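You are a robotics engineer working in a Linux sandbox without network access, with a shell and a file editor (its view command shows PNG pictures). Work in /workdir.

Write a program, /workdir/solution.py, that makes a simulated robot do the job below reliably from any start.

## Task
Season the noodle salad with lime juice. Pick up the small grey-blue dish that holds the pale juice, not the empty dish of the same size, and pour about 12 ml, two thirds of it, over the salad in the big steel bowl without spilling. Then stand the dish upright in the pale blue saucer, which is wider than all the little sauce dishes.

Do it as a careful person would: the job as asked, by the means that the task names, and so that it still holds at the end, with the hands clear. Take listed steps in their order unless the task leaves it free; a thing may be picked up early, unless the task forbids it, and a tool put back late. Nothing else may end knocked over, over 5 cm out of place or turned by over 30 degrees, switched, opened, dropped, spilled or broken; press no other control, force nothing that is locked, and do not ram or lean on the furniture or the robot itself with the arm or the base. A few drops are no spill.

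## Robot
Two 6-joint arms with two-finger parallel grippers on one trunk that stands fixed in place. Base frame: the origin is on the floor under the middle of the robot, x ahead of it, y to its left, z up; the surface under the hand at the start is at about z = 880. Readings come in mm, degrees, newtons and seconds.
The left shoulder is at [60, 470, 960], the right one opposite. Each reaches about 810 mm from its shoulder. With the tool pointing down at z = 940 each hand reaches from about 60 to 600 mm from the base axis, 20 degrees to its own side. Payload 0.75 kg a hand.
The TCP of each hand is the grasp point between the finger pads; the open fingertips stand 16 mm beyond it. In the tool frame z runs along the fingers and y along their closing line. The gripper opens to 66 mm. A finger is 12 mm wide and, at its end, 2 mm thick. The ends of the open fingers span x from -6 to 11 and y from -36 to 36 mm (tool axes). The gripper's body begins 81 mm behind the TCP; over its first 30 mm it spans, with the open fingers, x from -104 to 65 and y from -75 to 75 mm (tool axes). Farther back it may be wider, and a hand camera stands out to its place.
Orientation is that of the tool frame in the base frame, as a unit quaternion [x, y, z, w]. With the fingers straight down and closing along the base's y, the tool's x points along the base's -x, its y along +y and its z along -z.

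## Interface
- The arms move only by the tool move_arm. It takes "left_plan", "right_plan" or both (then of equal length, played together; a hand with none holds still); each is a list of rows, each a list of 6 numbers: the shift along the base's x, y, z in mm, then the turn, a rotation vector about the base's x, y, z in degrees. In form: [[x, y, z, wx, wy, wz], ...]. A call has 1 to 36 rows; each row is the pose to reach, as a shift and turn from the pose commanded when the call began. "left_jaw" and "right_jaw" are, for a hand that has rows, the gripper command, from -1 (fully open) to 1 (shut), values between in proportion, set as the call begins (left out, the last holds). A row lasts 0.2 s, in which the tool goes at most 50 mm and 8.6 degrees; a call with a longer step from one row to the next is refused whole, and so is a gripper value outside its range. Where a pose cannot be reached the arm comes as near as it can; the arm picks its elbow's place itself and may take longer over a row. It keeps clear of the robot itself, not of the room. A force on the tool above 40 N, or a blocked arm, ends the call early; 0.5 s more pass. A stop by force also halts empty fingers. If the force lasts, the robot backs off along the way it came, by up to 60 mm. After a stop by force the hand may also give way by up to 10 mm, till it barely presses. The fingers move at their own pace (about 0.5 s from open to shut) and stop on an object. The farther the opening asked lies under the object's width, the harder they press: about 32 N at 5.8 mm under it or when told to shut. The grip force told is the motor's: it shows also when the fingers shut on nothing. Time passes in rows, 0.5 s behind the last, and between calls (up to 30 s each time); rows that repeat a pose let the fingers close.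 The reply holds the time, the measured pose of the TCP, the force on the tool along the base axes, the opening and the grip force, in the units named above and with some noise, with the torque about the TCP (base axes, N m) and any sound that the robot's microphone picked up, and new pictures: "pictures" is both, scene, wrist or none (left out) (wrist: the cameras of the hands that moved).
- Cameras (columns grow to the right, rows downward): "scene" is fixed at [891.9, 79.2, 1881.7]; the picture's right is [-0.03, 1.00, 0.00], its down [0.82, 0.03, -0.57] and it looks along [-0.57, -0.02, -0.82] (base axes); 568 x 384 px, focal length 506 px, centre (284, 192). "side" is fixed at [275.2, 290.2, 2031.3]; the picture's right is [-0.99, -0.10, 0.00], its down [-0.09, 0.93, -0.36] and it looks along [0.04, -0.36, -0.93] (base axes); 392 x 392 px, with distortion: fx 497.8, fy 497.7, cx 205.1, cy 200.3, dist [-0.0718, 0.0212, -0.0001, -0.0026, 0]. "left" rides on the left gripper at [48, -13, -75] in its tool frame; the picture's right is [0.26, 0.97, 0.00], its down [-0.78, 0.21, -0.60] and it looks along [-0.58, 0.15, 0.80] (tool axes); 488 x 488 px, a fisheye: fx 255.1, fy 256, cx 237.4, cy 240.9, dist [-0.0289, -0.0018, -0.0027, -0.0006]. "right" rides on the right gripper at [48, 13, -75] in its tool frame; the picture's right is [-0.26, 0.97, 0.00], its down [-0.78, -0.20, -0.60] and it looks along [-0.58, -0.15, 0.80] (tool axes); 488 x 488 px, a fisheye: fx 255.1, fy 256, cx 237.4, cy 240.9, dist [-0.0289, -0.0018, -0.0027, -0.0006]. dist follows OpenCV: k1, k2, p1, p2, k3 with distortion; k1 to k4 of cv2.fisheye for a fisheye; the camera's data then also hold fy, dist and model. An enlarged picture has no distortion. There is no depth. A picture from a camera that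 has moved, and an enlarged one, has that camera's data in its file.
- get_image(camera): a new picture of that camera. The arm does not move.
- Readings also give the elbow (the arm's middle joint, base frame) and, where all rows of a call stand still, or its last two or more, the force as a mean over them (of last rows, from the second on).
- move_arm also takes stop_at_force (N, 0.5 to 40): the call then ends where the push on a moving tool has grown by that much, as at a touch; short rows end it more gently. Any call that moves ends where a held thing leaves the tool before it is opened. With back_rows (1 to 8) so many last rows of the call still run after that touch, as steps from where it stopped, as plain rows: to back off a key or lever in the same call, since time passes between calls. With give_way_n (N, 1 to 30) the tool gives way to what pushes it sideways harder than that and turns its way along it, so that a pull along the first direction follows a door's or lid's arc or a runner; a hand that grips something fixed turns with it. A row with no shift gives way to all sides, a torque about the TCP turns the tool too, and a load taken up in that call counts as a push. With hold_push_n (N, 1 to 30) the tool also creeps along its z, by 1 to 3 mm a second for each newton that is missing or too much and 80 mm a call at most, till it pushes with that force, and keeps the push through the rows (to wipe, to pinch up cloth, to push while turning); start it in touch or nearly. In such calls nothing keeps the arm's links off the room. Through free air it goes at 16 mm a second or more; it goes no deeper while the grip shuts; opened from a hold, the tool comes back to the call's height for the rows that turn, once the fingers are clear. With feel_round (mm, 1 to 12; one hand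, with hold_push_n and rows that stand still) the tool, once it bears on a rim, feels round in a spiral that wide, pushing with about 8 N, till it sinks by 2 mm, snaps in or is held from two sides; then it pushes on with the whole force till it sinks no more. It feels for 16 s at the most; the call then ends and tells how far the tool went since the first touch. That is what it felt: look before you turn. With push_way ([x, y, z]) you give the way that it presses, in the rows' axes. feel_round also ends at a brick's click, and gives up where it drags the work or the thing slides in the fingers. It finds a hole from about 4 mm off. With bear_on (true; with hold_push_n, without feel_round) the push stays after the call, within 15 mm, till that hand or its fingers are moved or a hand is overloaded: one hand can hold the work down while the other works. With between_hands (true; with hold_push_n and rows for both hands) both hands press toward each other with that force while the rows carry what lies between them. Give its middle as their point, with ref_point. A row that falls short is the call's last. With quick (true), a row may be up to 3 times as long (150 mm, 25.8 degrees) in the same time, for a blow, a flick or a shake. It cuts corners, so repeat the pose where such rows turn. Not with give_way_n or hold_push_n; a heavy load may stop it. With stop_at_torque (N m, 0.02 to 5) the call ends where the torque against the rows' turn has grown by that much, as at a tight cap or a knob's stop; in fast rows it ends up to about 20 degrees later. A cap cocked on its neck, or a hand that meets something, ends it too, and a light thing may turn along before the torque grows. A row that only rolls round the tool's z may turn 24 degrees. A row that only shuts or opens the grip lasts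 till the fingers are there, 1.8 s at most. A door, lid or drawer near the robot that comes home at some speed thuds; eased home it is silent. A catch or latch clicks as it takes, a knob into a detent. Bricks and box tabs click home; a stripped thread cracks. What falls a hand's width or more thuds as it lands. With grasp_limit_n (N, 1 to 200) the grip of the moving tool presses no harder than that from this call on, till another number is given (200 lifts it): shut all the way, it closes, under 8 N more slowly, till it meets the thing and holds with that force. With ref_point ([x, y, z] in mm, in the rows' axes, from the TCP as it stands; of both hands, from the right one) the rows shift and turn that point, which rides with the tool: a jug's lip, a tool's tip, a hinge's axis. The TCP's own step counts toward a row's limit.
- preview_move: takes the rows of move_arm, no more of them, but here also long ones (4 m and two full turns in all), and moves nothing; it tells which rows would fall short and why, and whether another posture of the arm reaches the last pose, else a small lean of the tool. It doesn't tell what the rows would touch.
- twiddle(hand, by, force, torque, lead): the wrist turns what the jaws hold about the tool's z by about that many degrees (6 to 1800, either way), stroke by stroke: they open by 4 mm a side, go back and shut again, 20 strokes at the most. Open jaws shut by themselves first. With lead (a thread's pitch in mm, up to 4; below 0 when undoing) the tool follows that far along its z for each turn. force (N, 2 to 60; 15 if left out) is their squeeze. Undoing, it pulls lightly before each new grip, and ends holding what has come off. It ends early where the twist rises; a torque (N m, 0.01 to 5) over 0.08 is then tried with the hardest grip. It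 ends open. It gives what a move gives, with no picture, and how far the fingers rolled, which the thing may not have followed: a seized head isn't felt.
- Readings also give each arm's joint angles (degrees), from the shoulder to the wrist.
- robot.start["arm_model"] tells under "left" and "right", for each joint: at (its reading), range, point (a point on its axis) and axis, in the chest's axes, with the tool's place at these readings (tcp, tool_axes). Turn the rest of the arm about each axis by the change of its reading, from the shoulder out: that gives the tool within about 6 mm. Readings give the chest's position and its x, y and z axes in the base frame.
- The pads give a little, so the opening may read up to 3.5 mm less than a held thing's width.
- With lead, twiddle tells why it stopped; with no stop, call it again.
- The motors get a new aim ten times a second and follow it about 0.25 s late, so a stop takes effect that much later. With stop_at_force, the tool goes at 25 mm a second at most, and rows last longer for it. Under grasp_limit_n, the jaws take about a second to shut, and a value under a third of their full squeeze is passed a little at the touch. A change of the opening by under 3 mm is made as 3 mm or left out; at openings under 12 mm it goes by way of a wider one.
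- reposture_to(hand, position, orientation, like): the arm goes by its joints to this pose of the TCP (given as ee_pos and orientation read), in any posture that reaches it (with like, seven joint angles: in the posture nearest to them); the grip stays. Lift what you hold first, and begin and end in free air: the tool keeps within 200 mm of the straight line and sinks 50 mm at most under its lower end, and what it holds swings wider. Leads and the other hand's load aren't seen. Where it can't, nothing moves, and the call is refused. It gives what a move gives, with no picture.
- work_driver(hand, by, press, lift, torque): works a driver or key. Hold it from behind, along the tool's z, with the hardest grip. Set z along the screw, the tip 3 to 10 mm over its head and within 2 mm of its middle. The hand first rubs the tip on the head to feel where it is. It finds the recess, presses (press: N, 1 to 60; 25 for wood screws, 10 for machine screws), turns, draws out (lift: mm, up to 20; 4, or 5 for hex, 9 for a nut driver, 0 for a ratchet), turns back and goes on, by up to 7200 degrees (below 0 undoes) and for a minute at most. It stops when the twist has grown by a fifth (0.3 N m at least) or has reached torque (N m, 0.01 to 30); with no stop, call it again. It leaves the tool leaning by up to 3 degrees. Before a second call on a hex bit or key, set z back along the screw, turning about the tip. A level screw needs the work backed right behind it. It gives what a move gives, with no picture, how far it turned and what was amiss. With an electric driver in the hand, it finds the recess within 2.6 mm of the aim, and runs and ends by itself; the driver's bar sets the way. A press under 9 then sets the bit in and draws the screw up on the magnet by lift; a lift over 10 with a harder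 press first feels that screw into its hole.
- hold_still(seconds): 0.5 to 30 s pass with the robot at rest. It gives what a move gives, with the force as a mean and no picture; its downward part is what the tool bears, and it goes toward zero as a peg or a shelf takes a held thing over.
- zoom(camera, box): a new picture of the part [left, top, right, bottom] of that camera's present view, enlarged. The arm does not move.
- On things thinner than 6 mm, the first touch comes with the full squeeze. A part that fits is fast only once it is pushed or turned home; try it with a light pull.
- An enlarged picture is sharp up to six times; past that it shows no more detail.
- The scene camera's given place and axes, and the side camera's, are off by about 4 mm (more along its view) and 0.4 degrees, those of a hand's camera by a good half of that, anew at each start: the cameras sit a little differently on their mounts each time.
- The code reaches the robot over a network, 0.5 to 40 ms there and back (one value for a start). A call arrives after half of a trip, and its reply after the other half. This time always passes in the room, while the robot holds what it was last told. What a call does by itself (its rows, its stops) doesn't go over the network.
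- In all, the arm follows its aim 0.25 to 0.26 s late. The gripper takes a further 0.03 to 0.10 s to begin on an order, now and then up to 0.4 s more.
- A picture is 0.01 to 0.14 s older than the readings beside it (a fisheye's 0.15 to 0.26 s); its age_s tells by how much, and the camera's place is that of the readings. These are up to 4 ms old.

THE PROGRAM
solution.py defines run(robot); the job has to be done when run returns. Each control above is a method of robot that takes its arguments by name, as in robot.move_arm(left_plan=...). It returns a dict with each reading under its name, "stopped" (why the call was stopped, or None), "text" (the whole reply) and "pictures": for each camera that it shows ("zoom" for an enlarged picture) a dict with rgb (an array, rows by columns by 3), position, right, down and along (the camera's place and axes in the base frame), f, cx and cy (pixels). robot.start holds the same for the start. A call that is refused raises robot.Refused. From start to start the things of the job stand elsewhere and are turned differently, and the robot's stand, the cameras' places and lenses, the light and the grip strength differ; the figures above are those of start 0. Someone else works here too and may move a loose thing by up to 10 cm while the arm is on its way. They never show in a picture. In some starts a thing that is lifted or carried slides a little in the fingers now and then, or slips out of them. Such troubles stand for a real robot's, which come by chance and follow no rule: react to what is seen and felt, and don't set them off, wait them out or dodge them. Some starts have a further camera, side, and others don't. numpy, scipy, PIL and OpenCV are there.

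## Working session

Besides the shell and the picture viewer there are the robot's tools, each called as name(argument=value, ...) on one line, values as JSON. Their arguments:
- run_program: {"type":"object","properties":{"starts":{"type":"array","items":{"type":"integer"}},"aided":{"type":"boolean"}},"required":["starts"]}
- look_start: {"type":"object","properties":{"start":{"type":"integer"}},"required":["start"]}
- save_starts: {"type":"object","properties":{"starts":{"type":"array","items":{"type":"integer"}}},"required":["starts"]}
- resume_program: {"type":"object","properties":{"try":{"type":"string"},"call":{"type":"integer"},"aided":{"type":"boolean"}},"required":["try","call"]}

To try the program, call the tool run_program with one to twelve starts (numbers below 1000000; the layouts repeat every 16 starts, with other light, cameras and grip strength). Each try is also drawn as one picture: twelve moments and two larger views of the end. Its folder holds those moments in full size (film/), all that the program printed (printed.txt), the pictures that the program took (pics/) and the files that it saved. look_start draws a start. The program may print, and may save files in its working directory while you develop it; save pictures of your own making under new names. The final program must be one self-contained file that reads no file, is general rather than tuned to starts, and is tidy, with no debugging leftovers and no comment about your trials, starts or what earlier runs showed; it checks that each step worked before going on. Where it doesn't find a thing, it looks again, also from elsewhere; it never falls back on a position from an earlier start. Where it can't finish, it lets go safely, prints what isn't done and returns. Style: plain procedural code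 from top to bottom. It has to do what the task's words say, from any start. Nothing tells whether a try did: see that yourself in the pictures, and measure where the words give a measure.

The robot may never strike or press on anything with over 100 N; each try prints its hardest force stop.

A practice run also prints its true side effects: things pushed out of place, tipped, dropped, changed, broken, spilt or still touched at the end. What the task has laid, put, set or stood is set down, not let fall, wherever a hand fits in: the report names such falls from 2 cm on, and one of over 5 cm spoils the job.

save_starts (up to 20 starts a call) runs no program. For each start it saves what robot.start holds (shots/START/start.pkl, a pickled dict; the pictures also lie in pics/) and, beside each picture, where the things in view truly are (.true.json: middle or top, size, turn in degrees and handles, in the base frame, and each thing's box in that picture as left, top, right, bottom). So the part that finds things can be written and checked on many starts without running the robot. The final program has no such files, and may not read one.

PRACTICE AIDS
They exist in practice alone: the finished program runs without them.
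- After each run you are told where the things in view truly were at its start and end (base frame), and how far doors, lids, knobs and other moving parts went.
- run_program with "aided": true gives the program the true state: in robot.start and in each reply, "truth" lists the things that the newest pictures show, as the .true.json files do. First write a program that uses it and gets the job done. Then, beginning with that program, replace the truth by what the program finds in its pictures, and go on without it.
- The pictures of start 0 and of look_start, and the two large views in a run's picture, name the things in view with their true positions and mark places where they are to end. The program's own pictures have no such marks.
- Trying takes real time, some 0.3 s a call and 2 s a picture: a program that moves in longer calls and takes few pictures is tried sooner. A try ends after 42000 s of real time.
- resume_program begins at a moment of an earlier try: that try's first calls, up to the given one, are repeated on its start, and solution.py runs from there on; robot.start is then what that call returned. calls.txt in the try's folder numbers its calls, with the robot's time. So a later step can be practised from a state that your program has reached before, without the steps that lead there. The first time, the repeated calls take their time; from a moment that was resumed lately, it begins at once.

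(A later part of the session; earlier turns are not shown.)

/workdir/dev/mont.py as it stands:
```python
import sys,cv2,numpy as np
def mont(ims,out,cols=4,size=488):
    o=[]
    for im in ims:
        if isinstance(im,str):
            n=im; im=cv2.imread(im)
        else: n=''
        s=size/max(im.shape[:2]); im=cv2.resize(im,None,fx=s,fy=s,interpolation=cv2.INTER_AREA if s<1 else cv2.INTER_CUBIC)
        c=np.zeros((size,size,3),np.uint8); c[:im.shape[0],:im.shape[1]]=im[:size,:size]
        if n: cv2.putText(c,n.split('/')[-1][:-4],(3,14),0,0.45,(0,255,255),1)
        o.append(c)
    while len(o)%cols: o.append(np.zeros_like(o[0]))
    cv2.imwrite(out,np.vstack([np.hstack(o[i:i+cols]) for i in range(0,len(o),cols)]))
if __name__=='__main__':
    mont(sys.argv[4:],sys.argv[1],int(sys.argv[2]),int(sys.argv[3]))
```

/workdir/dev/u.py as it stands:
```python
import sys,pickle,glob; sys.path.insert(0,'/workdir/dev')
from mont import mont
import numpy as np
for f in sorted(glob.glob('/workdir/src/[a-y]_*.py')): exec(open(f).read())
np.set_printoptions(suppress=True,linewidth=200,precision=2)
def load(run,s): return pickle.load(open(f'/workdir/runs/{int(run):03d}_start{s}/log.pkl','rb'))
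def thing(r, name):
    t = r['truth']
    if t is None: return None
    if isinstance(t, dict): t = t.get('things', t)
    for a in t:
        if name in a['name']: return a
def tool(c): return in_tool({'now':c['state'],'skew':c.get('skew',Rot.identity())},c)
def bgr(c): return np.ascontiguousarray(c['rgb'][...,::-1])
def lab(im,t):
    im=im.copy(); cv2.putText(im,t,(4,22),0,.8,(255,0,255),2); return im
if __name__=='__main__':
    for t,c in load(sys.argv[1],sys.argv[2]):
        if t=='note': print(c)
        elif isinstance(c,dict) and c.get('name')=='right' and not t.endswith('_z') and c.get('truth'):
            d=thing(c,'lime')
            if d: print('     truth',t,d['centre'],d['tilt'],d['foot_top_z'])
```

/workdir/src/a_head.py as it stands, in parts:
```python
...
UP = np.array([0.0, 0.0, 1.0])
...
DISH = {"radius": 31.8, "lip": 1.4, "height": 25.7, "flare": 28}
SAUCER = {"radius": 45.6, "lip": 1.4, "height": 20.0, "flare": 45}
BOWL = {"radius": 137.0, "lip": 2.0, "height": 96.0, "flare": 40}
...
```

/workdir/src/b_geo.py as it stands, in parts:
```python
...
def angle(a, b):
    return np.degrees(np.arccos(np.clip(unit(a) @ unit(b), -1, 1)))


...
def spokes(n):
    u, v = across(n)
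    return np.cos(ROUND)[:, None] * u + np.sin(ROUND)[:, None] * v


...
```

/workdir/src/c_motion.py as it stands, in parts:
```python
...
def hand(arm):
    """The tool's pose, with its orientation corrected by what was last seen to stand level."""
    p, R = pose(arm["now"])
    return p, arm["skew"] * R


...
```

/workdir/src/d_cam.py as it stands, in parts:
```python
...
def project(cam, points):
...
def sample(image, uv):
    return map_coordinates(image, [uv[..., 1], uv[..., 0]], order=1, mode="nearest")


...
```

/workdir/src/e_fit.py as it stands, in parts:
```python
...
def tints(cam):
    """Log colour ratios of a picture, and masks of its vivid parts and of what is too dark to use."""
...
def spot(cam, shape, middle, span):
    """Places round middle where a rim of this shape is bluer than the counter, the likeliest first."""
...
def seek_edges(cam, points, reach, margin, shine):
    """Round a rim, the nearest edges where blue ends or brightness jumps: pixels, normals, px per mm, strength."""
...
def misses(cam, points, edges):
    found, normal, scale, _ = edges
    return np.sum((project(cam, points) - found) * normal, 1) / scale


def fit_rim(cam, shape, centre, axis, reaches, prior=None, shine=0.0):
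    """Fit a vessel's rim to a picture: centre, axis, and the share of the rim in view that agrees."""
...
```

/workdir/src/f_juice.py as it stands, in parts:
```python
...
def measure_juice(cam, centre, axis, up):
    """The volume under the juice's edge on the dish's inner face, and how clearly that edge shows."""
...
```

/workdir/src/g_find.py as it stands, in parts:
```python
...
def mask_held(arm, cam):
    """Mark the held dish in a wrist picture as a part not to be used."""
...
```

```bash
cd /workdir && cat runs/010_start*/printed.txt | head; python3 dev/u.py 10 0 | cut -c1-170
```

```text
t 2.4 move [ 392.5 -224.1 1070. ] err [ 0.1 -1.7 -5.4 -0.3  0.6  0.1] F [-13.9, -10.1, -7.9] w 66.0 
     truth cal [340.0, -212.0, 893.0] 0 [880.0, 907.0]
calibrate [-0.2  0.5  1.9] 0.98 0.98 0.2
t 3.6 jaws 22 {} w 22.4 f 0.1 p [393.5, -224.9, 1065.0] 
t 5.9 move [ 334.1 -300.7 1042.6] err [ 1.4 -0.2  4.1  0.1 -0.8 -0.2] F [12.3, 4.0, 5.0] w 22.4 
     truth loc [340.0, -212.0, 893.0] 0 [880.0, 907.0]
  coarse 31.8 [ 336.3 -228.4  894.8] tilt 4.7 q 1.00
  fine [ 336.9 -227.3  893.1] tilt 4.4 q 1.00
  juice 20.9 0.048
t 8.9 move [ 329.2 -276.6  963.6] err [-2.8 -0.5 -0.8  0.1  0.2 -0.1] F [1.7, -0.8, 7.6] w 22.4 
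     truth loc [340.0, -212.0, 893.0] 0 [880.0, 907.0]
  coarse 31.8 [ 336.9 -213.6  900.2] tilt 1.4 q 0.98
  fine [ 337.2 -213.4  900.5] tilt 0.8 q 0.98
  juice 21.1 0.051
t 11.0 move [ 332.  -257.5  926.2] err [-0.8  0.9 -1.5 -0.3  0.3 -0. ] F [2.4, -0.3, 7.5] w 22.4 
     truth loc [340.0, -212.0, 893.0] 0 [880.0, 907.0]
  coarse 31.8 [ 336.  -211.8  899.6] tilt 0.6 q 0.99
  fine [ 336.2 -211.7  899.9] tilt 0.5 q 0.97
  juice 20.9 0.047
t 13.0 move [ 332.5 -251.3  916.7] err [-0.5 -0.1 -1.2 -0.3  0.2 -0.1] F [0.5, -2.0, 5.7] w 22.4 
     truth pre [340.0, -212.0, 893.0] 0 [880.0, 907.0]
t 15.9 move [ 333.7 -243.8  900.4] err [ 0.3 -1.2  0.5  0.3  0.1  0.2] F [0.3, -0.2, 6.0] w 22.4 
  open C [ 2.9 29.2 15.3] n [ 0.002  0.427 -0.904]
     truth open [340.0, -212.0, 893.0] 0 [880.0, 907.0]
t 19.1 jaws 0 {'grasp_limit_n': 3} w 3.6 f 5.0 p [333.5, -242.9, 900.6] 
t 20.3 jaws 0 {'grasp_limit_n': 7} w 3.6 f 5.2 p [333.5, -242.9, 900.6] 
t 21.4 jaws 0 {'grasp_limit_n': 12} w 3.4 f 12.1 p [333.5, -242.8, 900.6] 
     truth shut [340.0, -214.0, 893.0] 0 [880.0, 907.0]
  shut C [ 2.9 26.8 14.1] n [-0.007  0.431 -0.903] q 0.91 depth 15.6 w 3.4
t 24.3 move [ 334.2 -242.3  915.7] err [-0.   0.9 -1.9  0.   0.1  0.1] F [-0.1, 0.2, -10.7] w 3.1 
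     truth lift1 [340.0, -212.0, 906.0] 1 [892.0, 920.0]
  lift1 C [ 2.6 26.6 14.7] n [-0.014  0.436 -0.9  ] q 0.94 depth 15.2 w 3.1
t 28.8 move [ 333.8 -242.3 1036.2] err [-0.3 -0.3  0.  -0.3 -0.   0.6] F [0.5, 1.4, -10.0] w 3.1 
     truth lift2 [335.0, -210.0, 1030.0] 0 [1016.0, 1043.0]
  lift2 C [ 2.7 27.1 14.4] n [-0.012  0.443 -0.896] q 0.77 depth 15.7 w 3.1
t 33.7 move [ 306.5  -18.6 1041.6] err [-0.9  1.  -3.9 -0.6 -0.1 -0.5] F [-8.4, -17.7, -9.0] w 3.1 
     truth loc [317.0, 7.0, 1026.0] 3 [1011.0, 1042.0]
  coarse 137.0 [365.9  23.2 975. ] tilt 2.3 q 0.58
  coarse 137.0 [365.9  23.2 975. ] tilt 2.3 q 0.58
  coarse 137.0 [365.9  23.2 975. ] tilt 2.3 q 0.58
  coarse 137.0 [365.9  23.2 975.1] tilt 2.3 q 0.58
  coarse 137.0 [400.3  49.7 975.1] tilt 9.6 q 0.43
  coarse 137.0 [344.5 -10.3 979.2] tilt 10.3 q 0.38
  coarse 137.0 [365.9  23.2 975.1] tilt 2.3 q 0.58
  coarse 137.0 [409.8 -42.8 981.5] tilt 1.3 q 0.22
  coarse 137.0 [400.   49.7 974.9] tilt 9.5 q 0.39
  coarse 137.0 [349.1  -2.2 977.8] tilt 8.2 q 0.36
  coarse 137.0 [379.4 -65.1 982.5] tilt 0.2 q 0.22
  coarse 137.0 [398.   61.  969.5] tilt 5.9 q 0.16
  coarse 137.0 [431.1  10.2 982.6] tilt 14.5 q 0.36
  coarse 137.0 [336.1 -28.4 988.7] tilt 12.5 q 0.31
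  coarse 137.0 [365.9  23.2 975. ] tilt 2.3 q 0.56
  coarse 137.0 [296.4 -83.5 984.1] tilt 4.2 q 0.16
  coarse 137.0 [367.3  29.3 985.4] tilt 3.4 q 0.45
  coarse 137.0 [418.5 -64.8 970.5] tilt 0.4 q 0.20
  coarse 137.0 [415.8  50.2 977.4] tilt 6.2 q 0.18
  coarse 137.0 [446.4 -39.  970.7] tilt 6.7 q 0.20
  coarse 137.0 [425.9  41.7 971.1] tilt 9.9 q 0.23
  coarse 137.0 [288.4 -79.7 982.6] tilt 2.1 q 0.09
  coarse 137.0 [365.8  22.6 974.4] tilt 2.4 q 0.57
  coarse 137.0 [447.  -42.5 970. ] tilt 6.7 q 0.20
  coarse 137.0 [438.3  79.8 980.4] tilt 12.4 q 0.07
  coarse 137.0 [272.4  11.8 986.8] tilt 0.3 q 0.04
  coarse 137.0 [375.2 -93.8 980.6] tilt 2.8 q 0.20
  coarse 137.0 [352.9 125.9 988.2] tilt 2.3 q 0.11
  coarse 137.0 [492.6  15.8 987.9] tilt 1.7 q 0.23
  coarse 137.0 [292.8 -44.5 978.5] tilt 1.5 q 0.04
  coarse 137.0 [365.8  22.5 974.3] tilt 2.4 q 0.58
  coarse 137.0 [ 331.7 -105.6  966.1] tilt 4.5 q 0.29
  coarse 137.0 [382.3 100.2 964.2] tilt 3.3 q 0.16
  coarse 137.0 [417.1 -61.9 983.6] tilt 4.4 q 0.18
  coarse 137.0 [396.1 145.5 969.1] tilt 1.8 q 0.09
  coarse 137.0 [519.2 -33.6 986.9] tilt 6.2 q 0.13
  coarse 137.0 [459.6  36.5 987.5] tilt 8.1 q 0.13
  coarse 137.0 [287.4 -78.8 982.4] tilt 2.2 q 0.11
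  coarse 137.0 [365.8  22.5 974.4] tilt 2.4 q 0.57
  coarse 137.0 [ 305.2 -104.   975.8] tilt 5.5 q 0.11
  coarse 137.0 [302.1 104.2 975. ] tilt 0.8 q 0.11
  coarse 137.0 [ 392.5 -168.2  974. ] tilt 4.6 q 0.12
  coarse 137.0 [445.7  86.2 986. ] tilt 3.2 q 0.09
  coarse 137.0 [510.3 -55.  965.5] tilt 1.5 q 0.13
  coarse 137.0 [474.9  66.9 979. ] tilt 2.5 q 0.04
  coarse 137.0 [289.4 -99.9 974.4] tilt 3.2 q 0.11
  coarse 137.0 [281.   99.6 949.2] tilt 3.2 q 0.18
  coarse 137.0 [ 495.9  -57.7 1002.4] tilt 5.5 q 0.27
  coarse 137.0 [476.   82.2 976.7] tilt 1.5 q 0.07
t 38.1 move [ 284.7  -52.2 1041.6] err [-1.5  1.1 -0.6 -0.1 -0.  -0.4] F [8.8, 16.5, 4.2] w 3.1 
     truth loc [294.0, -26.0, 1029.0] 3 [1013.0, 1045.0]
  coarse 137.0 [367.5  22.1 977. ] tilt 2.2 q 0.70
t 42.0 move [299.7  -9.8 993.7] err [ 0.7 -1.6 -1.   0.1 -0.1 -0.3] F [-6.9, -15.3, -3.0] w 3.1 
     truth tip [313.0, 13.0, 982.0] 1 [967.0, 996.0]
  tip C [ 2.6 27.1 14.5] n [-0.036  0.441 -0.897] q 0.90 depth 15.5 w 3.1
  bowl [362.4  24.8 973.1] tilt 0.7 q 0.53
  POUR asked 0.0 tilt 2.0 left 21.96 c 0.048
t 46.2 move [297.4  -6.7 975.1] err [ 1.5  1.   2.8  0.3 -0.3  0. ] F [1.0, 2.8, 5.5] w 3.1 
     truth tip [312.0, 21.0, 971.0] 11 [949.0, 992.0]
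  tip C [ 2.4 26.9 15.6] n [-0.026  0.445 -0.895] q 0.85 depth 14.6 w 3.1
  bowl [361.6  22.4 969.3] tilt 1.5 q 0.37
  POUR asked 12.0 tilt 10.1 left 4.66 c 0.064
t 53.3 move [297.6  -9.9 967.2] err [ 1.  -0.1 -1.4 -0.   0.1 -0.2] F [0.4, 1.9, 4.1] w 3.1 
     truth tip [312.0, 18.0, 961.0] 18 [934.0, 987.0]
  tip C [ 2.4 27.2 14.8] n [-0.031  0.437 -0.899] q 0.71 depth 15.1 w 3.1
  bowl [359.6  23.4 968.7] tilt 0.4 q 0.46
  POUR asked 17.0 tilt 17.6 left 20.91 c 0.047
t 58.2 move [295.9  -9.3 965.4] err [-0.9 -1.   0.5 -0.  -0.2  0.1] F [-7.1, -10.4, -2.5] w 3.1 
     truth tip [308.0, 18.0, 961.0] 21 [933.0, 990.0]
  tip C [ 2.9 27.3 15.5] n [-0.024  0.434 -0.901] q 0.80 depth 14.3 w 3.1
  bowl [358.4  23.4 967.8] tilt 0.1 q 0.47
  POUR asked 20.6 tilt 20.0 left 12.24 c 0.086
t 63.3 move [295.8 -10.4 965. ] err [ 0.   0.7  0.1  0.2  0.2 -0.1] F [0.4, 1.5, 3.4] w 3.1 
     truth tip [309.0, 19.0, 962.0] 24 [931.0, 993.0]
  tip C [ 2.8 27.  15. ] n [-0.018  0.438 -0.899] q 0.73 depth 14.9 w 3.1
  bowl [357.8  22.9 966.7] tilt 0.5 q 0.46
  POUR asked 23.0 tilt 22.6 left 9.88 c 0.134
t 68.3 move [295.8 -10.8 964.4] err [ 0.2 -0.4  0.6 -0.1  0.1  0.1] F [-2.4, -1.1, 2.3] w 3.1 
     truth tip [309.0, 18.0, 963.0] 27 [930.0, 995.0]
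  tip C [ 2.7 27.  15.2] n [-0.02   0.432 -0.902] q 0.80 depth 14.5 w 3.1
  bowl [356.9  23.5 966.7] tilt 0.4 q 0.49
  POUR asked 25.6 tilt 25.9 left 8.40 c 0.139
t 73.0 move [295.6 -10.8 964.7] err [ 1.   1.2  1.4  0.4 -0.1  0.1] F [-9.7, -10.7, -2.2] w 3.1 
     truth tip [310.0, 20.0, 965.0] 29 [930.0, 999.0]
  tip C [ 2.4 26.8 15. ] n [-0.016  0.436 -0.9  ] q 0.80 depth 14.9 w 3.1
  bowl [354.3  25.4 966.1] tilt 0.8 q 0.44
  POUR asked 28.3 tilt 29.0 left 6.09 c 0.122
t 80.4 move [289.2  -6.5 987.1] err [-1.9 -0.7 -2.9 -0.7  0.1 -0.1] F [-6.3, -15.8, -5.5] w 3.1 
     truth tip [299.0, 17.0, 971.0] 4 [955.0, 987.0]
  tip C [ 2.6 27.1 15.3] n [-0.031  0.447 -0.894] q 0.74 depth 14.9 w 3.1
  bowl [363.3  23.2 974.9] tilt 2.4 q 0.52
  POUR asked 0.0 tilt 3.9 left 10.38 c 0.042
t 83.0 move [ 288.9   -6.9 1031.9] err [-0.3  1.4 -6.6 -1.   0.5  0.2] F [0.9, 1.0, -9.2] w 3.1 
     truth after [300.0, 20.0, 1014.0] 1 [1000.0, 1028.0]
  after C [ 2.3 27.4 15.4] n [-0.022  0.438 -0.899] q 0.83 depth 14.5 w 3.1
t 92.3 move [ 553.1 -342.  1041.9] err [-0.3 -1.5  3.   0.1 -0.1  0.1] F [-16.3, -3.8, -7.5] w 2.9 
     truth loc [585.0, -330.0, 1029.0] 3 [1013.0, 1045.0]
  coarse 45.6 [ 544.8 -271.3  901.8] tilt 4.4 q 1.00
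  fine [ 545.3 -271.7  899.7] tilt 2.8 q 1.00
t 95.4 move [ 540.4 -328.7  960.7] err [ 0.5 -0.1 -0.3 -0.  -0.4 -0.4] F [-4.5, -2.9, 1.4] w 2.9 
     truth loc [573.0, -318.0, 943.0] 2 [929.0, 958.0]
  coarse 45.6 [ 552.9 -267.3  897.1] tilt 1.5 q 0.93
  fine [ 553.1 -267.7  896.2] tilt 0.3 q 0.99
     truth presaucer [573.0, -318.0, 943.0] 2 [929.0, 958.0]
  presaucer C [ 1.8 27.6 23.9] n [-0.037  0.446 -0.894] q 0.76 depth 6.2 w 2.9
t 99.1 move [ 520.8 -281.6  940.5] err [-0.2 -0.4  0.1  0.3 -0.1 -0.3] F [2.5, 0.1, 4.8] w 2.9 
     truth down [552.0, -272.0, 922.0] 1 [908.0, 936.0]
  down 25 at [-0.1 -0.5 25.3]
t 101.9 move [ 520.8 -281.6  927.5] err [-0.1  0.2  0.4  0.1  0.  -0.1] F [2.4, 1.5, 5.8] w 2.9 
     truth down [552.0, -272.0, 909.0] 1 [895.0, 923.0]
  down 12 at [-0.1  0.1 12.4]
t 103.9 move [ 520.8 -281.6  921.5] err [-0.4 -0.8 -0.1 -0.3 -0.  -0.1] F [1.4, -0.1, 4.8] w 2.9 
     truth down [552.0, -273.0, 903.0] 0 [889.0, 916.0]
  down 6 at [-0.4 -0.9  5.9]
t 105.5 move [ 520.8 -281.6  918.5] err [ 0.5  0.2  0.1  0.  -0.   0.3] F [2.0, 1.9, 4.8] w 2.9 
     truth down [553.0, -272.0, 900.0] 1 [886.0, 914.0]
  down 3 at [0.4 0.3 3.1]
t 107.1 move [ 520.8 -281.6  915.5] err [ 1.4 -0.7  0.4 -0.1 -0.2 -0.5] F [6.3, 1.8, 9.0] w 2.6 
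     truth down [554.0, -273.0, 898.0] 2 [883.0, 913.0]
  down 0 at [ 1.5 -1.   0.5]
t 109.1 jaws 13 {'grasp_limit_n': 5} w 12.7 f 0.1 p [521.5, -281.5, 914.4] 
t 111.6 move [ 510.8 -284.7  936.8] err [-0.2  0.4 -2.8 -0.4  0.4 -0.3] F [14.6, 5.1, -2.5] w 12.7 
t 113.8 move [ 487.2 -291.6  986. ] err [-1.3  1.4  0.4  0.   0.3  0.3] F [11.1, 4.7, -2.5] w 21.6 
     truth free [552.0, -274.0, 898.0] 1 [884.0, 911.0]
t 115.4 move [ 485.9 -290.2 1046.4] err [-0.3  1.1  1.3  0.2  0.   0.6] F [1.1, 2.1, -8.8] w 21.6 
     truth end [552.0, -274.0, 898.0] 1 [884.0, 911.0]
```

View /workdir/runs/010_start1/film.png

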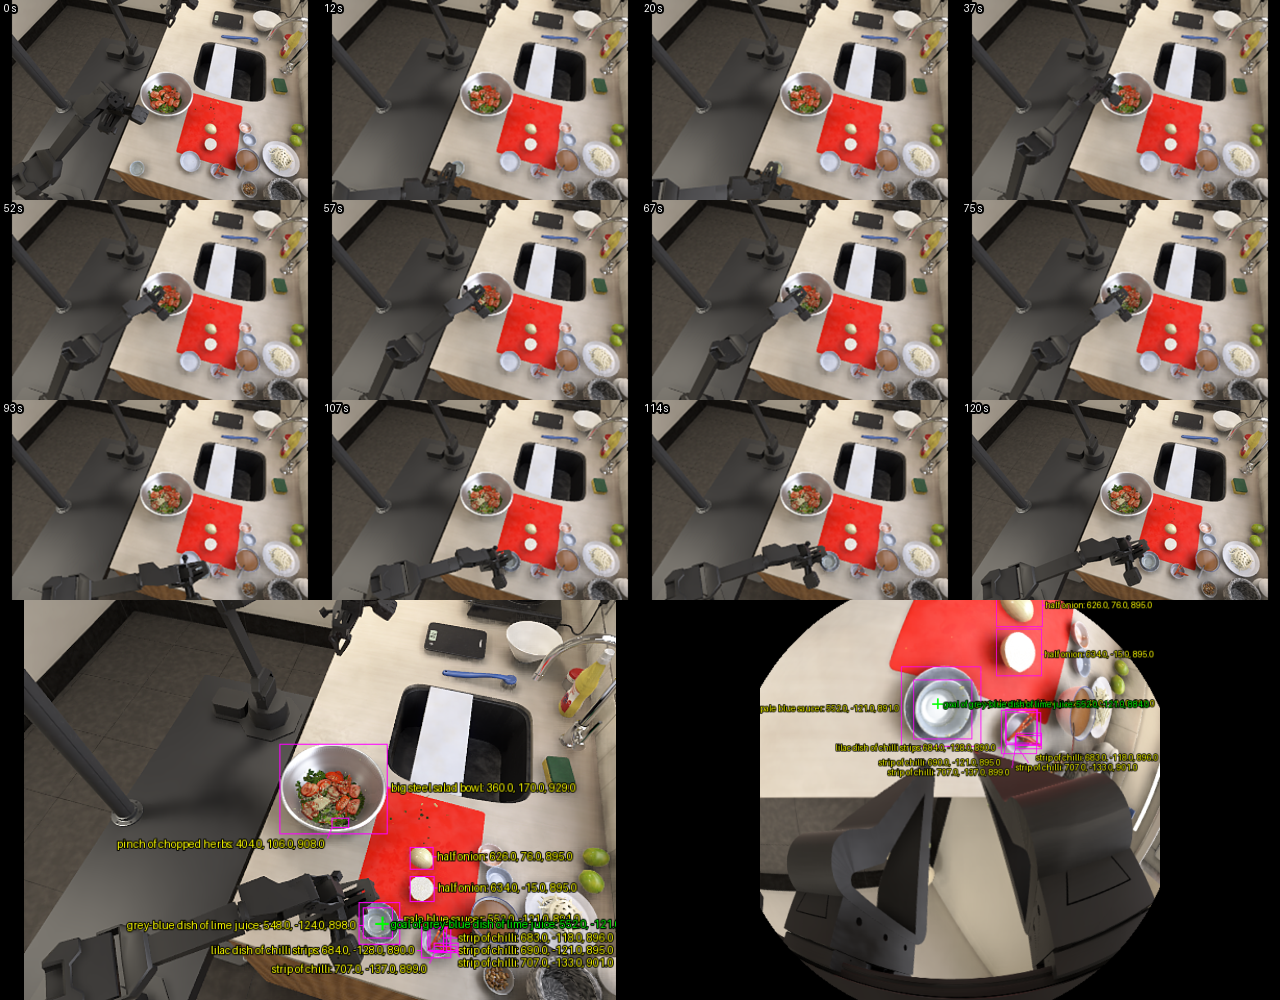

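```bash
cd /workdir/dev && cat > s.py <<'EOF'
from u import *
import re,os
def summary(run,s):
    L=load(run,s); notes=[c for t,c in L if t=='note']
    pr=open(f'/workdir/runs/{int(run):03d}_start{s}/printed.txt').read().strip()
    print(f'== {run}/{s}',pr[-300:])
    dep=[(n.split()[0][:3],re.search(r'depth (\S+)',n)[1],re.search(r' q (\S+)',n)[1]) for n in notes if ' depth ' in n]
    print('  depth',' '.join(f'{a if a!="tip" else ""}{b}'+(f'(q{c})' if float(c)<.6 else '') for a,b,c in dep))
    tr=[thing(c,'lime')['tilt'] if thing(c,'lime') else None for t,c in L if t=='tip' and c.get('truth')]
    po=[re.findall(r'-?[\d.]+',n) for n in notes if 'POUR' in n]
    bq=[re.search(r' q (\S+)',n)[1] for n in notes if n.startswith('  bowl')]
    print('  pour ',' | '.join(f'{p[1]}{"/%s"%tr[i] if tr else ""} {float(p[2]):.1f} c{p[3][1:4]} q{bq[i][1:]}' for i,p in enumerate(po)))
    print('  juice',[n.split()[1:] for n in notes if n.startswith('  juice')], 'coarse fits',sum(n.startswith('  coarse') for n in notes),'looks',sum(t=='loc' for t,c in L))
    for n in notes:
        if n.startswith(('  open','calibrate','  END','  !')): print('  ',n.strip())
    print('  down',' '.join(n.split(' at ')[1] for n in notes if n.startswith('  down')))
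if __name__=='__main__':
    run=sys.argv[1]
    for s in sys.argv[2:] or sorted(int(d.split('start')[1]) for d in glob.glob(f'/workdir/runs/{int(run):03d}_start*')): summary(run,s)
EOF
python3 s.py 10; for s in 1 3; do python3 u.py 10 $s | cut -c1-150 | tail -24; done
cat > x7.py <<'EOF'
from u import *
o=[]
for s in sys.argv[2:]:
    L=load(sys.argv[1],s)
    tz=[c for t,c in L if t=='tip_z']; dz=[c for t,c in L if t=='down_z']; g=lambda k:[c for t,c in L if t==k][-1]
    for nm,c in (('last',tz[-2]),('down',dz[-1]),('free',g('free_z')),('end',g('end_z')),('bowl',g('end_bowl'))): o.append(lab(bgr(c),f'{s} {nm}'))
mont(o,'m.png',5,390)
EOF
python3 x7.py 10 0 1 3
```

```text
== 10/0 
  depth shu15.6 lif15.2 lif15.7 15.5 14.6 15.1 14.3 14.9 14.5 14.9 14.9 aft14.5 pre6.2
  pour  2.0/1 22.0 c.04 q.53 | 10.1/11 4.7 c.06 q.37 | 17.6/18 20.9 c.04 q.46 | 20.0/21 12.2 c.08 q.47 | 22.6/24 9.9 c.13 q.46 | 25.9/27 8.4 c.13 q.49 | 29.0/29 6.1 c.12 q.44 | 3.9/4 10.4 c.04 q.52
  juice [['20.9', '0.048'], ['21.1', '0.051'], ['20.9', '0.047']] coarse fits 55 looks 7
   calibrate [-0.2  0.5  1.9] 0.98 0.98 0.2
   open C [ 2.9 29.2 15.3] n [ 0.002  0.427 -0.904]
  down [-0.1 -0.5 25.3] [-0.1  0.1 12.4] [-0.4 -0.9  5.9] [0.4 0.3 3.1] [ 1.5 -1.   0.5]
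== 10/1 
  depth shu18.7 lif17.6 lif17.4 16.8 17.0 17.4 16.9 17.0 17.2(q0.55) 16.7 17.5 16.7 aft16.0 pre12.2
  pour  3.8/2 21.1 c.04 q.60 | 9.0/10 15.2 c.06 q.45 | 18.5/19 13.9 c.05 q.45 | 21.9/22 12.0 c.11 q.49 | 24.8/24 9.8 c.15 q.42 | 28.5/28 7.7 c.16 q.47 | 28.9/29 7.3 c.15 q.44 | 30.5/31 5.2 c.15 q.53 | 1.8/1 9.3 c.04 q.62
  juice [['20.9', '0.050'], ['21.1', '0.056'], ['21.1', '0.053']] coarse fits 6 looks 6
   calibrate [ 1.6 -0.1 -0. ] 0.99 0.97 0.2
   open C [ 0.2 29.6 13.6] n [ 0.004  0.423 -0.906]
  down [-0.  -1.7 23.8] [-0.2  0.6 12.1] [-0.1 -1.4  5.4] [-0.9  0.6  1. ]
== 10/3 
  depth shu17.2 lif16.9 lif17.3 17.0 16.8 16.7 17.0 16.6 17.1 16.8 15.9 17.3 aft16.6 pre16.8
  pour  0.8/0 20.4 c.04 q.62 | 10.2/11 5.2 c.04 q.40 | 15.6/17 15.9 c.04 q.39 | 20.5/20 13.2 c.07 q.38 | 22.4/23 11.0 c.14 q.41 | 24.2/26 7.3 c.14 q.31 | 27.6/27 6.9 c.15 q.37 | 26.8/28 6.5 c.12 q.35 | 2.6/3 10.9 c.04 q.58
  juice [['21.1', '0.052'], ['21.5', '0.053'], ['21.3', '0.050']] coarse fits 6 looks 6
   calibrate [-1.6 -1.2  1.4] 0.98 0.98 -0.2
   open C [ 2.4 29.  13.5] n [-0.001  0.423 -0.906]
  down [-1.7 -1.6 22.3] [ 0.4  0.5 11.2] [ 1.1 -0.1  7.5] [-0.9 -0.1  2.8] [ 0.9 -1.3  0.7]
t 96.8 move [ 553.  -181.2  961.6] err [ 1.2  1.2  3.3 -0.1 -0.8 -0.4] F [2.7, 0.9, 5.5] w 3.0 
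     truth loc [579.0, -159.0, 951.0] 5 [934.0, 968.0]
  coarse 45.6 [ 550.4 -120.3  899.6] tilt 0.2 q 0.99
  fine [ 550.9 -120.5  899.3] tilt 0.2 q 0.91
     truth presaucer [579.0, -159.0, 951.0] 5 [934.0, 968.0]
  presaucer C [ 3.3 27.4 17.9] n [-0.061  0.447 -0.893] q 0.96 depth 12.2 w 3.0
t 100.6 move [ 525.6 -141.   938.1] err [-0.  -1.7 -1.1 -0.1  0.2 -0. ] F [2.8, 2.3, 5.0] w 3.0 
     truth down [552.0, -124.0, 922.0] 2 [908.0, 937.0]
  down 25 at [-0.  -1.7 23.8]
t 103.3 move [ 525.6 -141.   925.1] err [-0.2  0.6  0.1 -0.1  0.  -0. ] F [3.4, 1.0, 5.7] w 3.0 
     truth down [552.0, -122.0, 911.0] 2 [896.0, 925.0]
  down 12 at [-0.2  0.6 12.1]
t 105.3 move [ 525.6 -141.   919.1] err [-0.1 -1.4 -0.6 -0.   0.  -0.1] F [2.0, 3.0, 5.6] w 3.0 
     truth down [552.0, -124.0, 904.0] 2 [889.0, 919.0]
  down 6 at [-0.1 -1.4  5.4]
t 106.9 move [ 525.6 -141.   916.1] err [-0.9  0.6 -1.9 -0.3  0.1 -0.1] F [1.1, 0.0, 4.8] w 3.0 
     truth down [551.0, -122.0, 900.0] 2 [885.0, 914.0]
  down 3 at [-0.9  0.6  1. ]
t 108.9 jaws 13 {'grasp_limit_n': 5} w 13.0 f 0.0 p [525.1, -139.7, 914.0] 
t 111.6 move [ 515.  -144.7  936.3] err [ 0.2  1.2 -4.  -0.4  0.6 -0. ] F [12.6, 10.3, -3.4] w 13.0 
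t 113.8 move [ 492.9 -155.8  985.4] err [-0.6  0.3  2.   0.2  0.2  0.1] F [14.7, 11.0, -0.5] w 22.0 
     truth free [548.0, -124.0, 898.0] 0 [884.0, 911.0]
t 115.4 move [ 492.3 -155.5 1047.4] err [ 0.1  0.7 -0.2 -0.4  0.   0.2] F [-0.6, -0.9, -8.7] w 22.0 
     truth end [548.0, -124.0, 898.0] 0 [884.0, 911.0]
  fine [ 548.5 -270.1  892.2] tilt 1.2 q 0.80
     truth presaucer [565.0, -324.0, 950.0] 3 [935.0, 965.0]
  presaucer C [ 1.1 27.2 13.5] n [-0.004  0.449 -0.893] q 0.85 depth 16.8 w 3.1
t 98.8 move [ 521.7 -281.5  928. ] err [-1.7 -1.5 -2.5 -0.4  0.3 -0.2] F [-3.8, -3.1, 2.3] w 3.1 
     truth down [546.0, -272.0, 919.0] 1 [904.0, 933.0]
  down 25 at [-1.7 -1.6 22.3]
t 101.4 move [ 521.7 -281.5  915. ] err [ 0.5  0.3 -0.7  0.   0.3  0.2] F [-1.5, 0.7, 5.8] w 3.1 
     truth down [549.0, -270.0, 908.0] 2 [894.0, 923.0]
  down 12 at [ 0.4  0.5 11.2]
t 103.2 move [ 521.7 -281.5  909. ] err [ 1.1  0.   1.4 -0.1 -0.2 -0.2] F [2.9, 0.0, 6.4] w 3.1 
     truth down [549.0, -271.0, 904.0] 1 [890.0, 919.0]
  down 6 at [ 1.1 -0.1  7.5]
t 105.0 move [ 521.7 -281.5  906. ] err [-0.8 -0.3 -0.3  0.1 -0.1  0.3] F [1.7, 2.3, 5.4] w 3.1 
     truth down [547.0, -271.0, 900.0] 1 [885.0, 914.0]
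  down 3 at [-0.9 -0.1  2.8]
t 106.5 move [ 521.7 -281.5  903. ] err [ 0.9 -1.2  0.6 -0.1 -0.2 -0.2] F [-10.7, -5.0, 2.0] w 3.1 
     truth down [549.0, -272.0, 898.0] 1 [884.0, 912.0]
  down 0 at [ 0.9 -1.3  0.7]
t 108.5 jaws 13 {'grasp_limit_n': 5} w 13.0 f 0.1 p [523.1, -282.4, 903.8] 
t 111.0 move [ 512.5 -286.5  926.1] err [ 0.2  1.2 -2.9 -0.3  0.4  0. ] F [15.4, 7.3, -3.3] w 13.0 
t 113.2 move [ 489.3 -295.6  975.1] err [-2.   0.   0.4  0.1  0.2 -0.1] F [16.8, 8.3, 1.8] w 22.1 
     truth free [543.0, -274.0, 897.0] 0 [884.0, 911.0]
t 114.8 move [ 487.3 -295.6 1035.5] err [ 0.  -0.5  0.1  0.1 -0.   0.5] F [-1.2, 1.1, -9.8] w 22.1 
     truth end [543.0, -274.0, 897.0] 0 [884.0, 911.0]
```

View /workdir/dev/m.png

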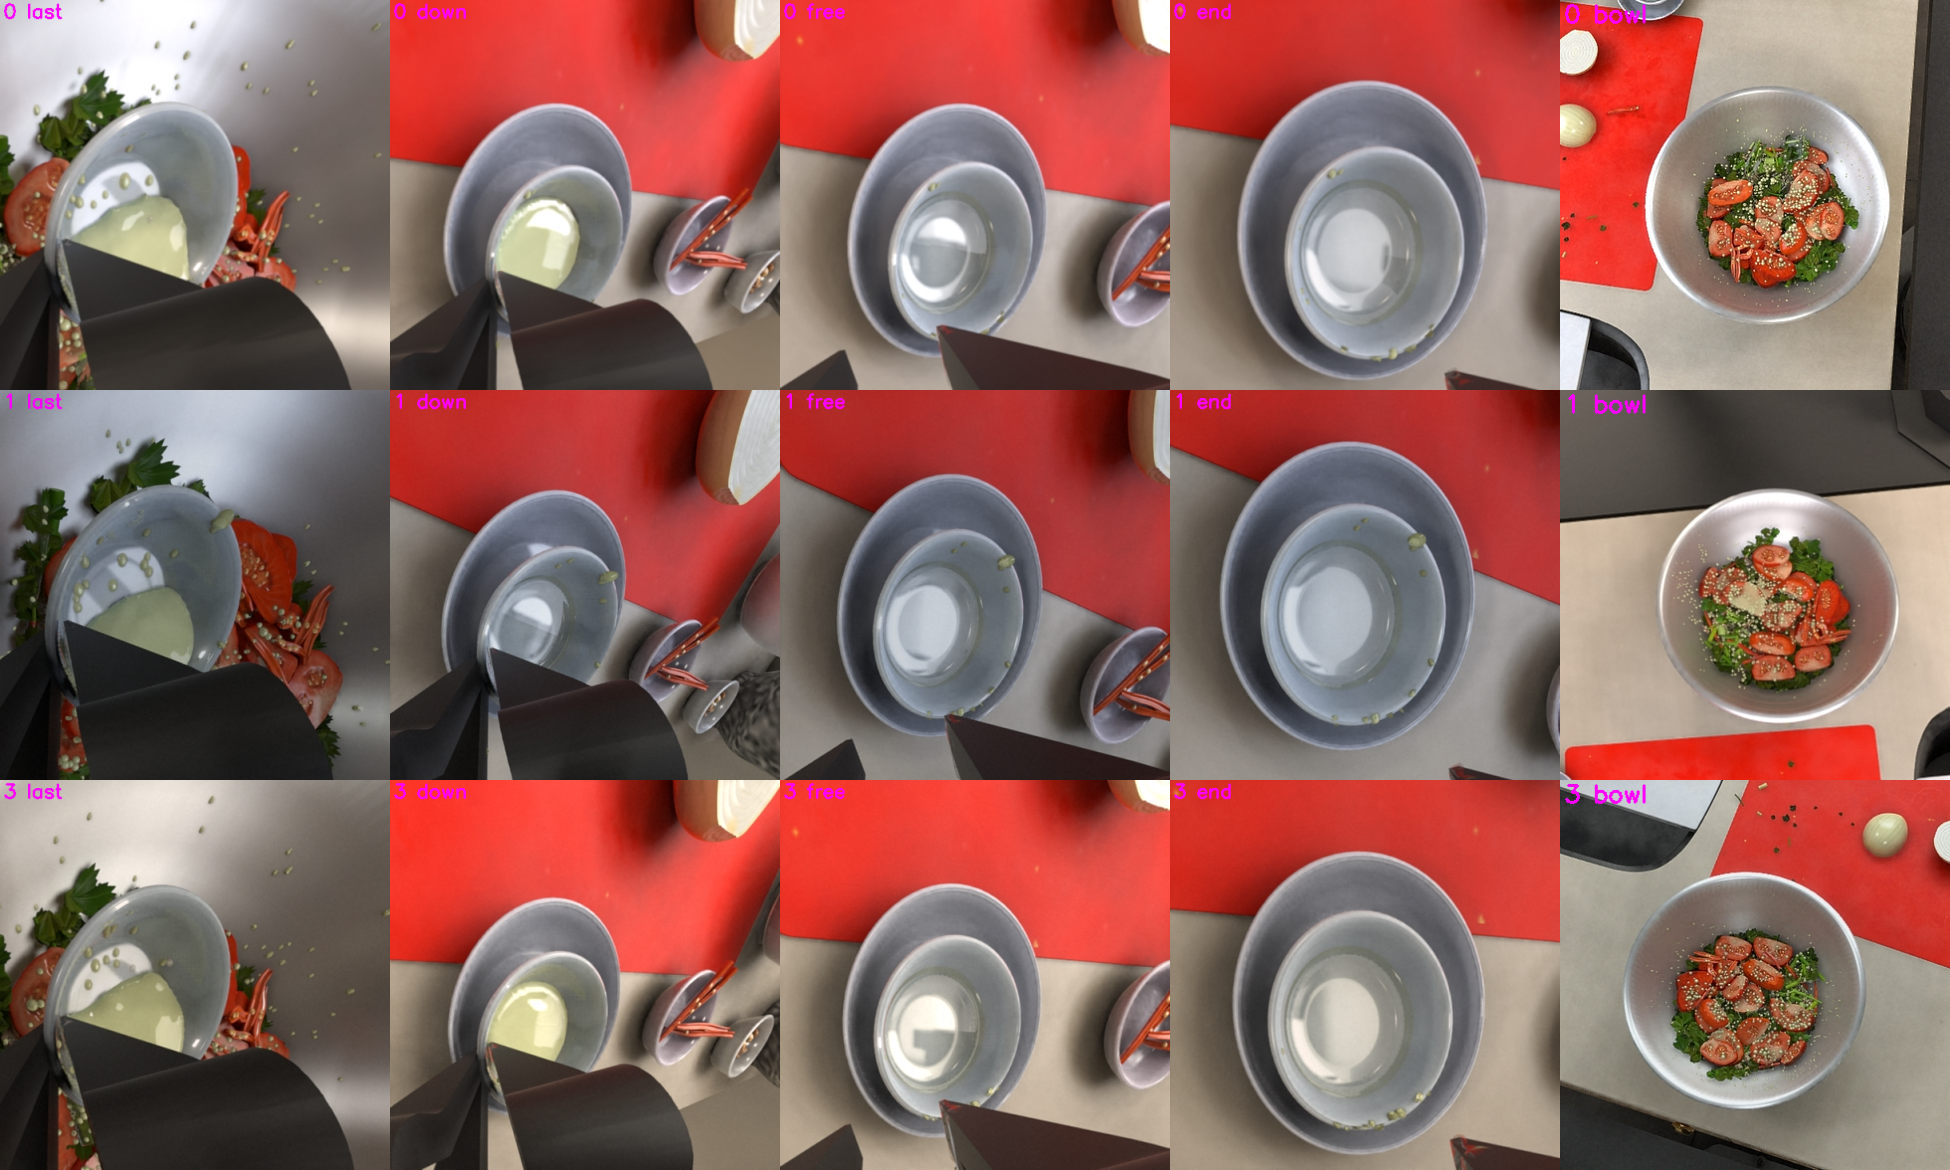

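```bash
cd /workdir/dev && cat > x8.py <<'EOF'
from u import *
import re
def A(c): return {'now':c['state'],'skew':c['skew'],'dish':c['dish']}
for s in sys.argv[2:]:
    L=load(sys.argv[1],s); S0=np.array(thing(L[0][1],'steel')['centre'])+[195,-289,0]; S0[2]=900
    S=[np.array(re.findall(r'-?[\d.]+',c)[:3],float) for t,c in L if t=='note' and c.startswith('  fine')][-1]
    print(s)
    for t,c in L:
        if t=='down': d=thing(c,'lime')
        if t=='down_z':
            p,R=hand(A(c)); D=p+R.apply(c['dish'][0]); mask_held(A(c),c)
            out=[]
            for pr in (None,lambda C,n:np.r_[n[:2]/.01,(C-S)/[10,10,2]]):
                C,n,q=fit_rim(c,SAUCER,S,UP,(5,3,1.5,.8),pr); out.append(f'{(D-C).round(1)} {angle(n,UP):.1f} q{q:.2f}')
            print('   true',(d['centre']+np.array([0,0,12.2])-S0).round(1),'old',(D-S).round(1),'new',*out)
        if t in('free_z','end_z'):
            P=spot(c,DISH,S+9.7*UP,25); C,n,q=fit_rim(c,DISH,P[0] if P else S+9.7*UP,UP,(8,5,3,1.5,.8),shine=.4); C2,n2,q2=fit_rim(c,SAUCER,S,UP,(8,5,3,1.5,.8))
            print('  ',t,len(P),(C-C2).round(1),round(angle(n,n2),1),round(q,2),round(q2,2),np.round(measure_juice(c,C,n,n),3).tolist())
EOF
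python3 x8.py 10 0 1 3
cat > x9.py <<'EOF'
from u import *
import re
def A(c): return {'now':c['state'],'skew':c['skew'],'dish':c['dish']}
o=[]
for s in sys.argv[2:]:
    L=load(sys.argv[1],s); k=0
    for i,(t,c) in enumerate(L):
        if t=='tip':
            k+=1
            if k not in(1,2,4,7): continue
            B=np.array(re.findall(r'-?[\d.]+',[x for u,x in L[i:] if u=='note' and x.startswith('  bowl')][0])[:3],float)
            mask_held(A(c),c); C,n,q=fit_rim(c,BOWL,B,UP,(6,3,2,1.2)); pts=C+137*spokes(n); e=seek_edges(c,pts,1.2,2,0); m=misses(c,pts,e)
            im=bgr(c).copy(); seen=sample(tints(c)['dark'],project(c,pts))<.1
            for u,mm,st,sn in zip(project(c,C+142*spokes(n)),m,e[3],seen):
                col=(255,0,0) if not sn else (0,255,255) if st<.02 else (0,255,0) if abs(mm)<.5 else (255,0,255) if abs(mm)<1 else (0,0,255)
                cv2.circle(im,tuple(u.round().astype(int).tolist()),2,col,-1)
            o.append(lab(im,f'{s} {k} {q:.2f}'))
mont(o,'m.png',4,488)
EOF
python3 x9.py 10 0 1 3
```

```text
0
   true [-3.  -3.  34.2] old [ 0.  -0.2 35.4] new [-1.6 -2.5 32.6] 1.4 q1.00 [-1.7 -2.5 33. ] 0.6 q0.98
   true [-3.  -3.  21.2] old [ 0.1  0.5 22.5] new [-1.8 -2.7 20.8] 0.6 q0.98 [-1.8 -2.7 20.8] 0.5 q0.98
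   true [-3.  -4.  15.2] old [-0.2 -0.6 16. ] new [-2.1 -4.1 14.4] 0.7 q0.98 [-2.1 -4.1 14.4] 0.5 q0.98
   true [-2.  -3.  12.2] old [ 0.6  0.7 13.2] new [-1.2 -3.2 11.7] 0.8 q0.98 [-1.2 -3.1 11.7] 0.7 q0.98
   true [-1.  -4.  10.2] old [ 1.7 -0.6 10.6] new [-0.4 -4.6  8.9] 0.7 q0.96 [-0.3 -4.6  8.9] 0.6 q0.94
   free_z 0 [ 2.7 -3.6  5.7] 8.7 0.68 0.98 [4.73, 0.015]
   end_z 0 [-22.8   8.7  50.2] 6.4 0.6 0.99 [17.602, 0.014]
1
   true [-3.  -5.  34.2] old [ 0.1 -1.6 33.6] new [-1.3 -4.5 33. ] 1.0 q0.98 [-1.3 -4.5 33.1] 0.8 q0.98
   true [-3.  -3.  23.2] old [-0.1  0.7 21.9] new [-1.5 -2.7 22. ] 1.4 q0.98 [-1.6 -2.7 21.9] 0.7 q0.98
   true [-3.  -5.  16.2] old [ 0.  -1.4 15.2] new [-1.4 -5.  15.7] 1.0 q0.89 [-1.4 -5.  15.6] 0.7 q0.89
   true [-4.  -3.  12.2] old [-0.8  0.6 10.8] new [-2.4 -3.2 11.2] 0.9 q0.88 [-2.4 -3.2 11.2] 0.8 q0.88
   free_z 0 [-2.7 -3.2 12.4] 11.5 0.5 0.87 [2.865, 0.01]
   end_z 0 [-6.9 -2.9 20.4] 14.3 0.56 0.99 [0.993, 0.011]
3
   true [-9.  -3.  31.2] old [-0.8 -0.5 33.2] new [-1.9 -0.9 18.8] 5.2 q0.67 [-8.4 -3.9 32.4] 0.3 q0.72
   true [-6.  -1.  20.2] old [ 1.3  1.5 22.2] new [-5.7 -2.1 19.4] 1.2 q0.83 [-5.3 -1.9 19.8] 0.5 q0.81
   true [-6.  -2.  16.2] old [ 2.   0.9 18.5] new [-4.6 -2.6 15.9] 0.3 q0.76 [-4.5 -2.6 16.3] 0.5 q0.75
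   true [-8.  -2.  12.2] old [-0.   0.9 13.7] new [-6.6 -2.8 11.3] 0.2 q0.78 [-6.8 -2.9 11.4] 0.5 q0.82
   true [-6.  -3.  10.2] old [ 1.8 -0.3 11.7] new [-4.7 -4.3  9.1] 0.5 q0.83 [-4.7 -4.3  9.1] 0.5 q0.83
   free_z 0 [-2.1 -2.1  9.4] 13.1 0.56 0.77 [32.763, 0.019]
   end_z 0 [-2.6 -2.1  5.2] 3.5 0.77 0.88 [10.831, 0.032]
```

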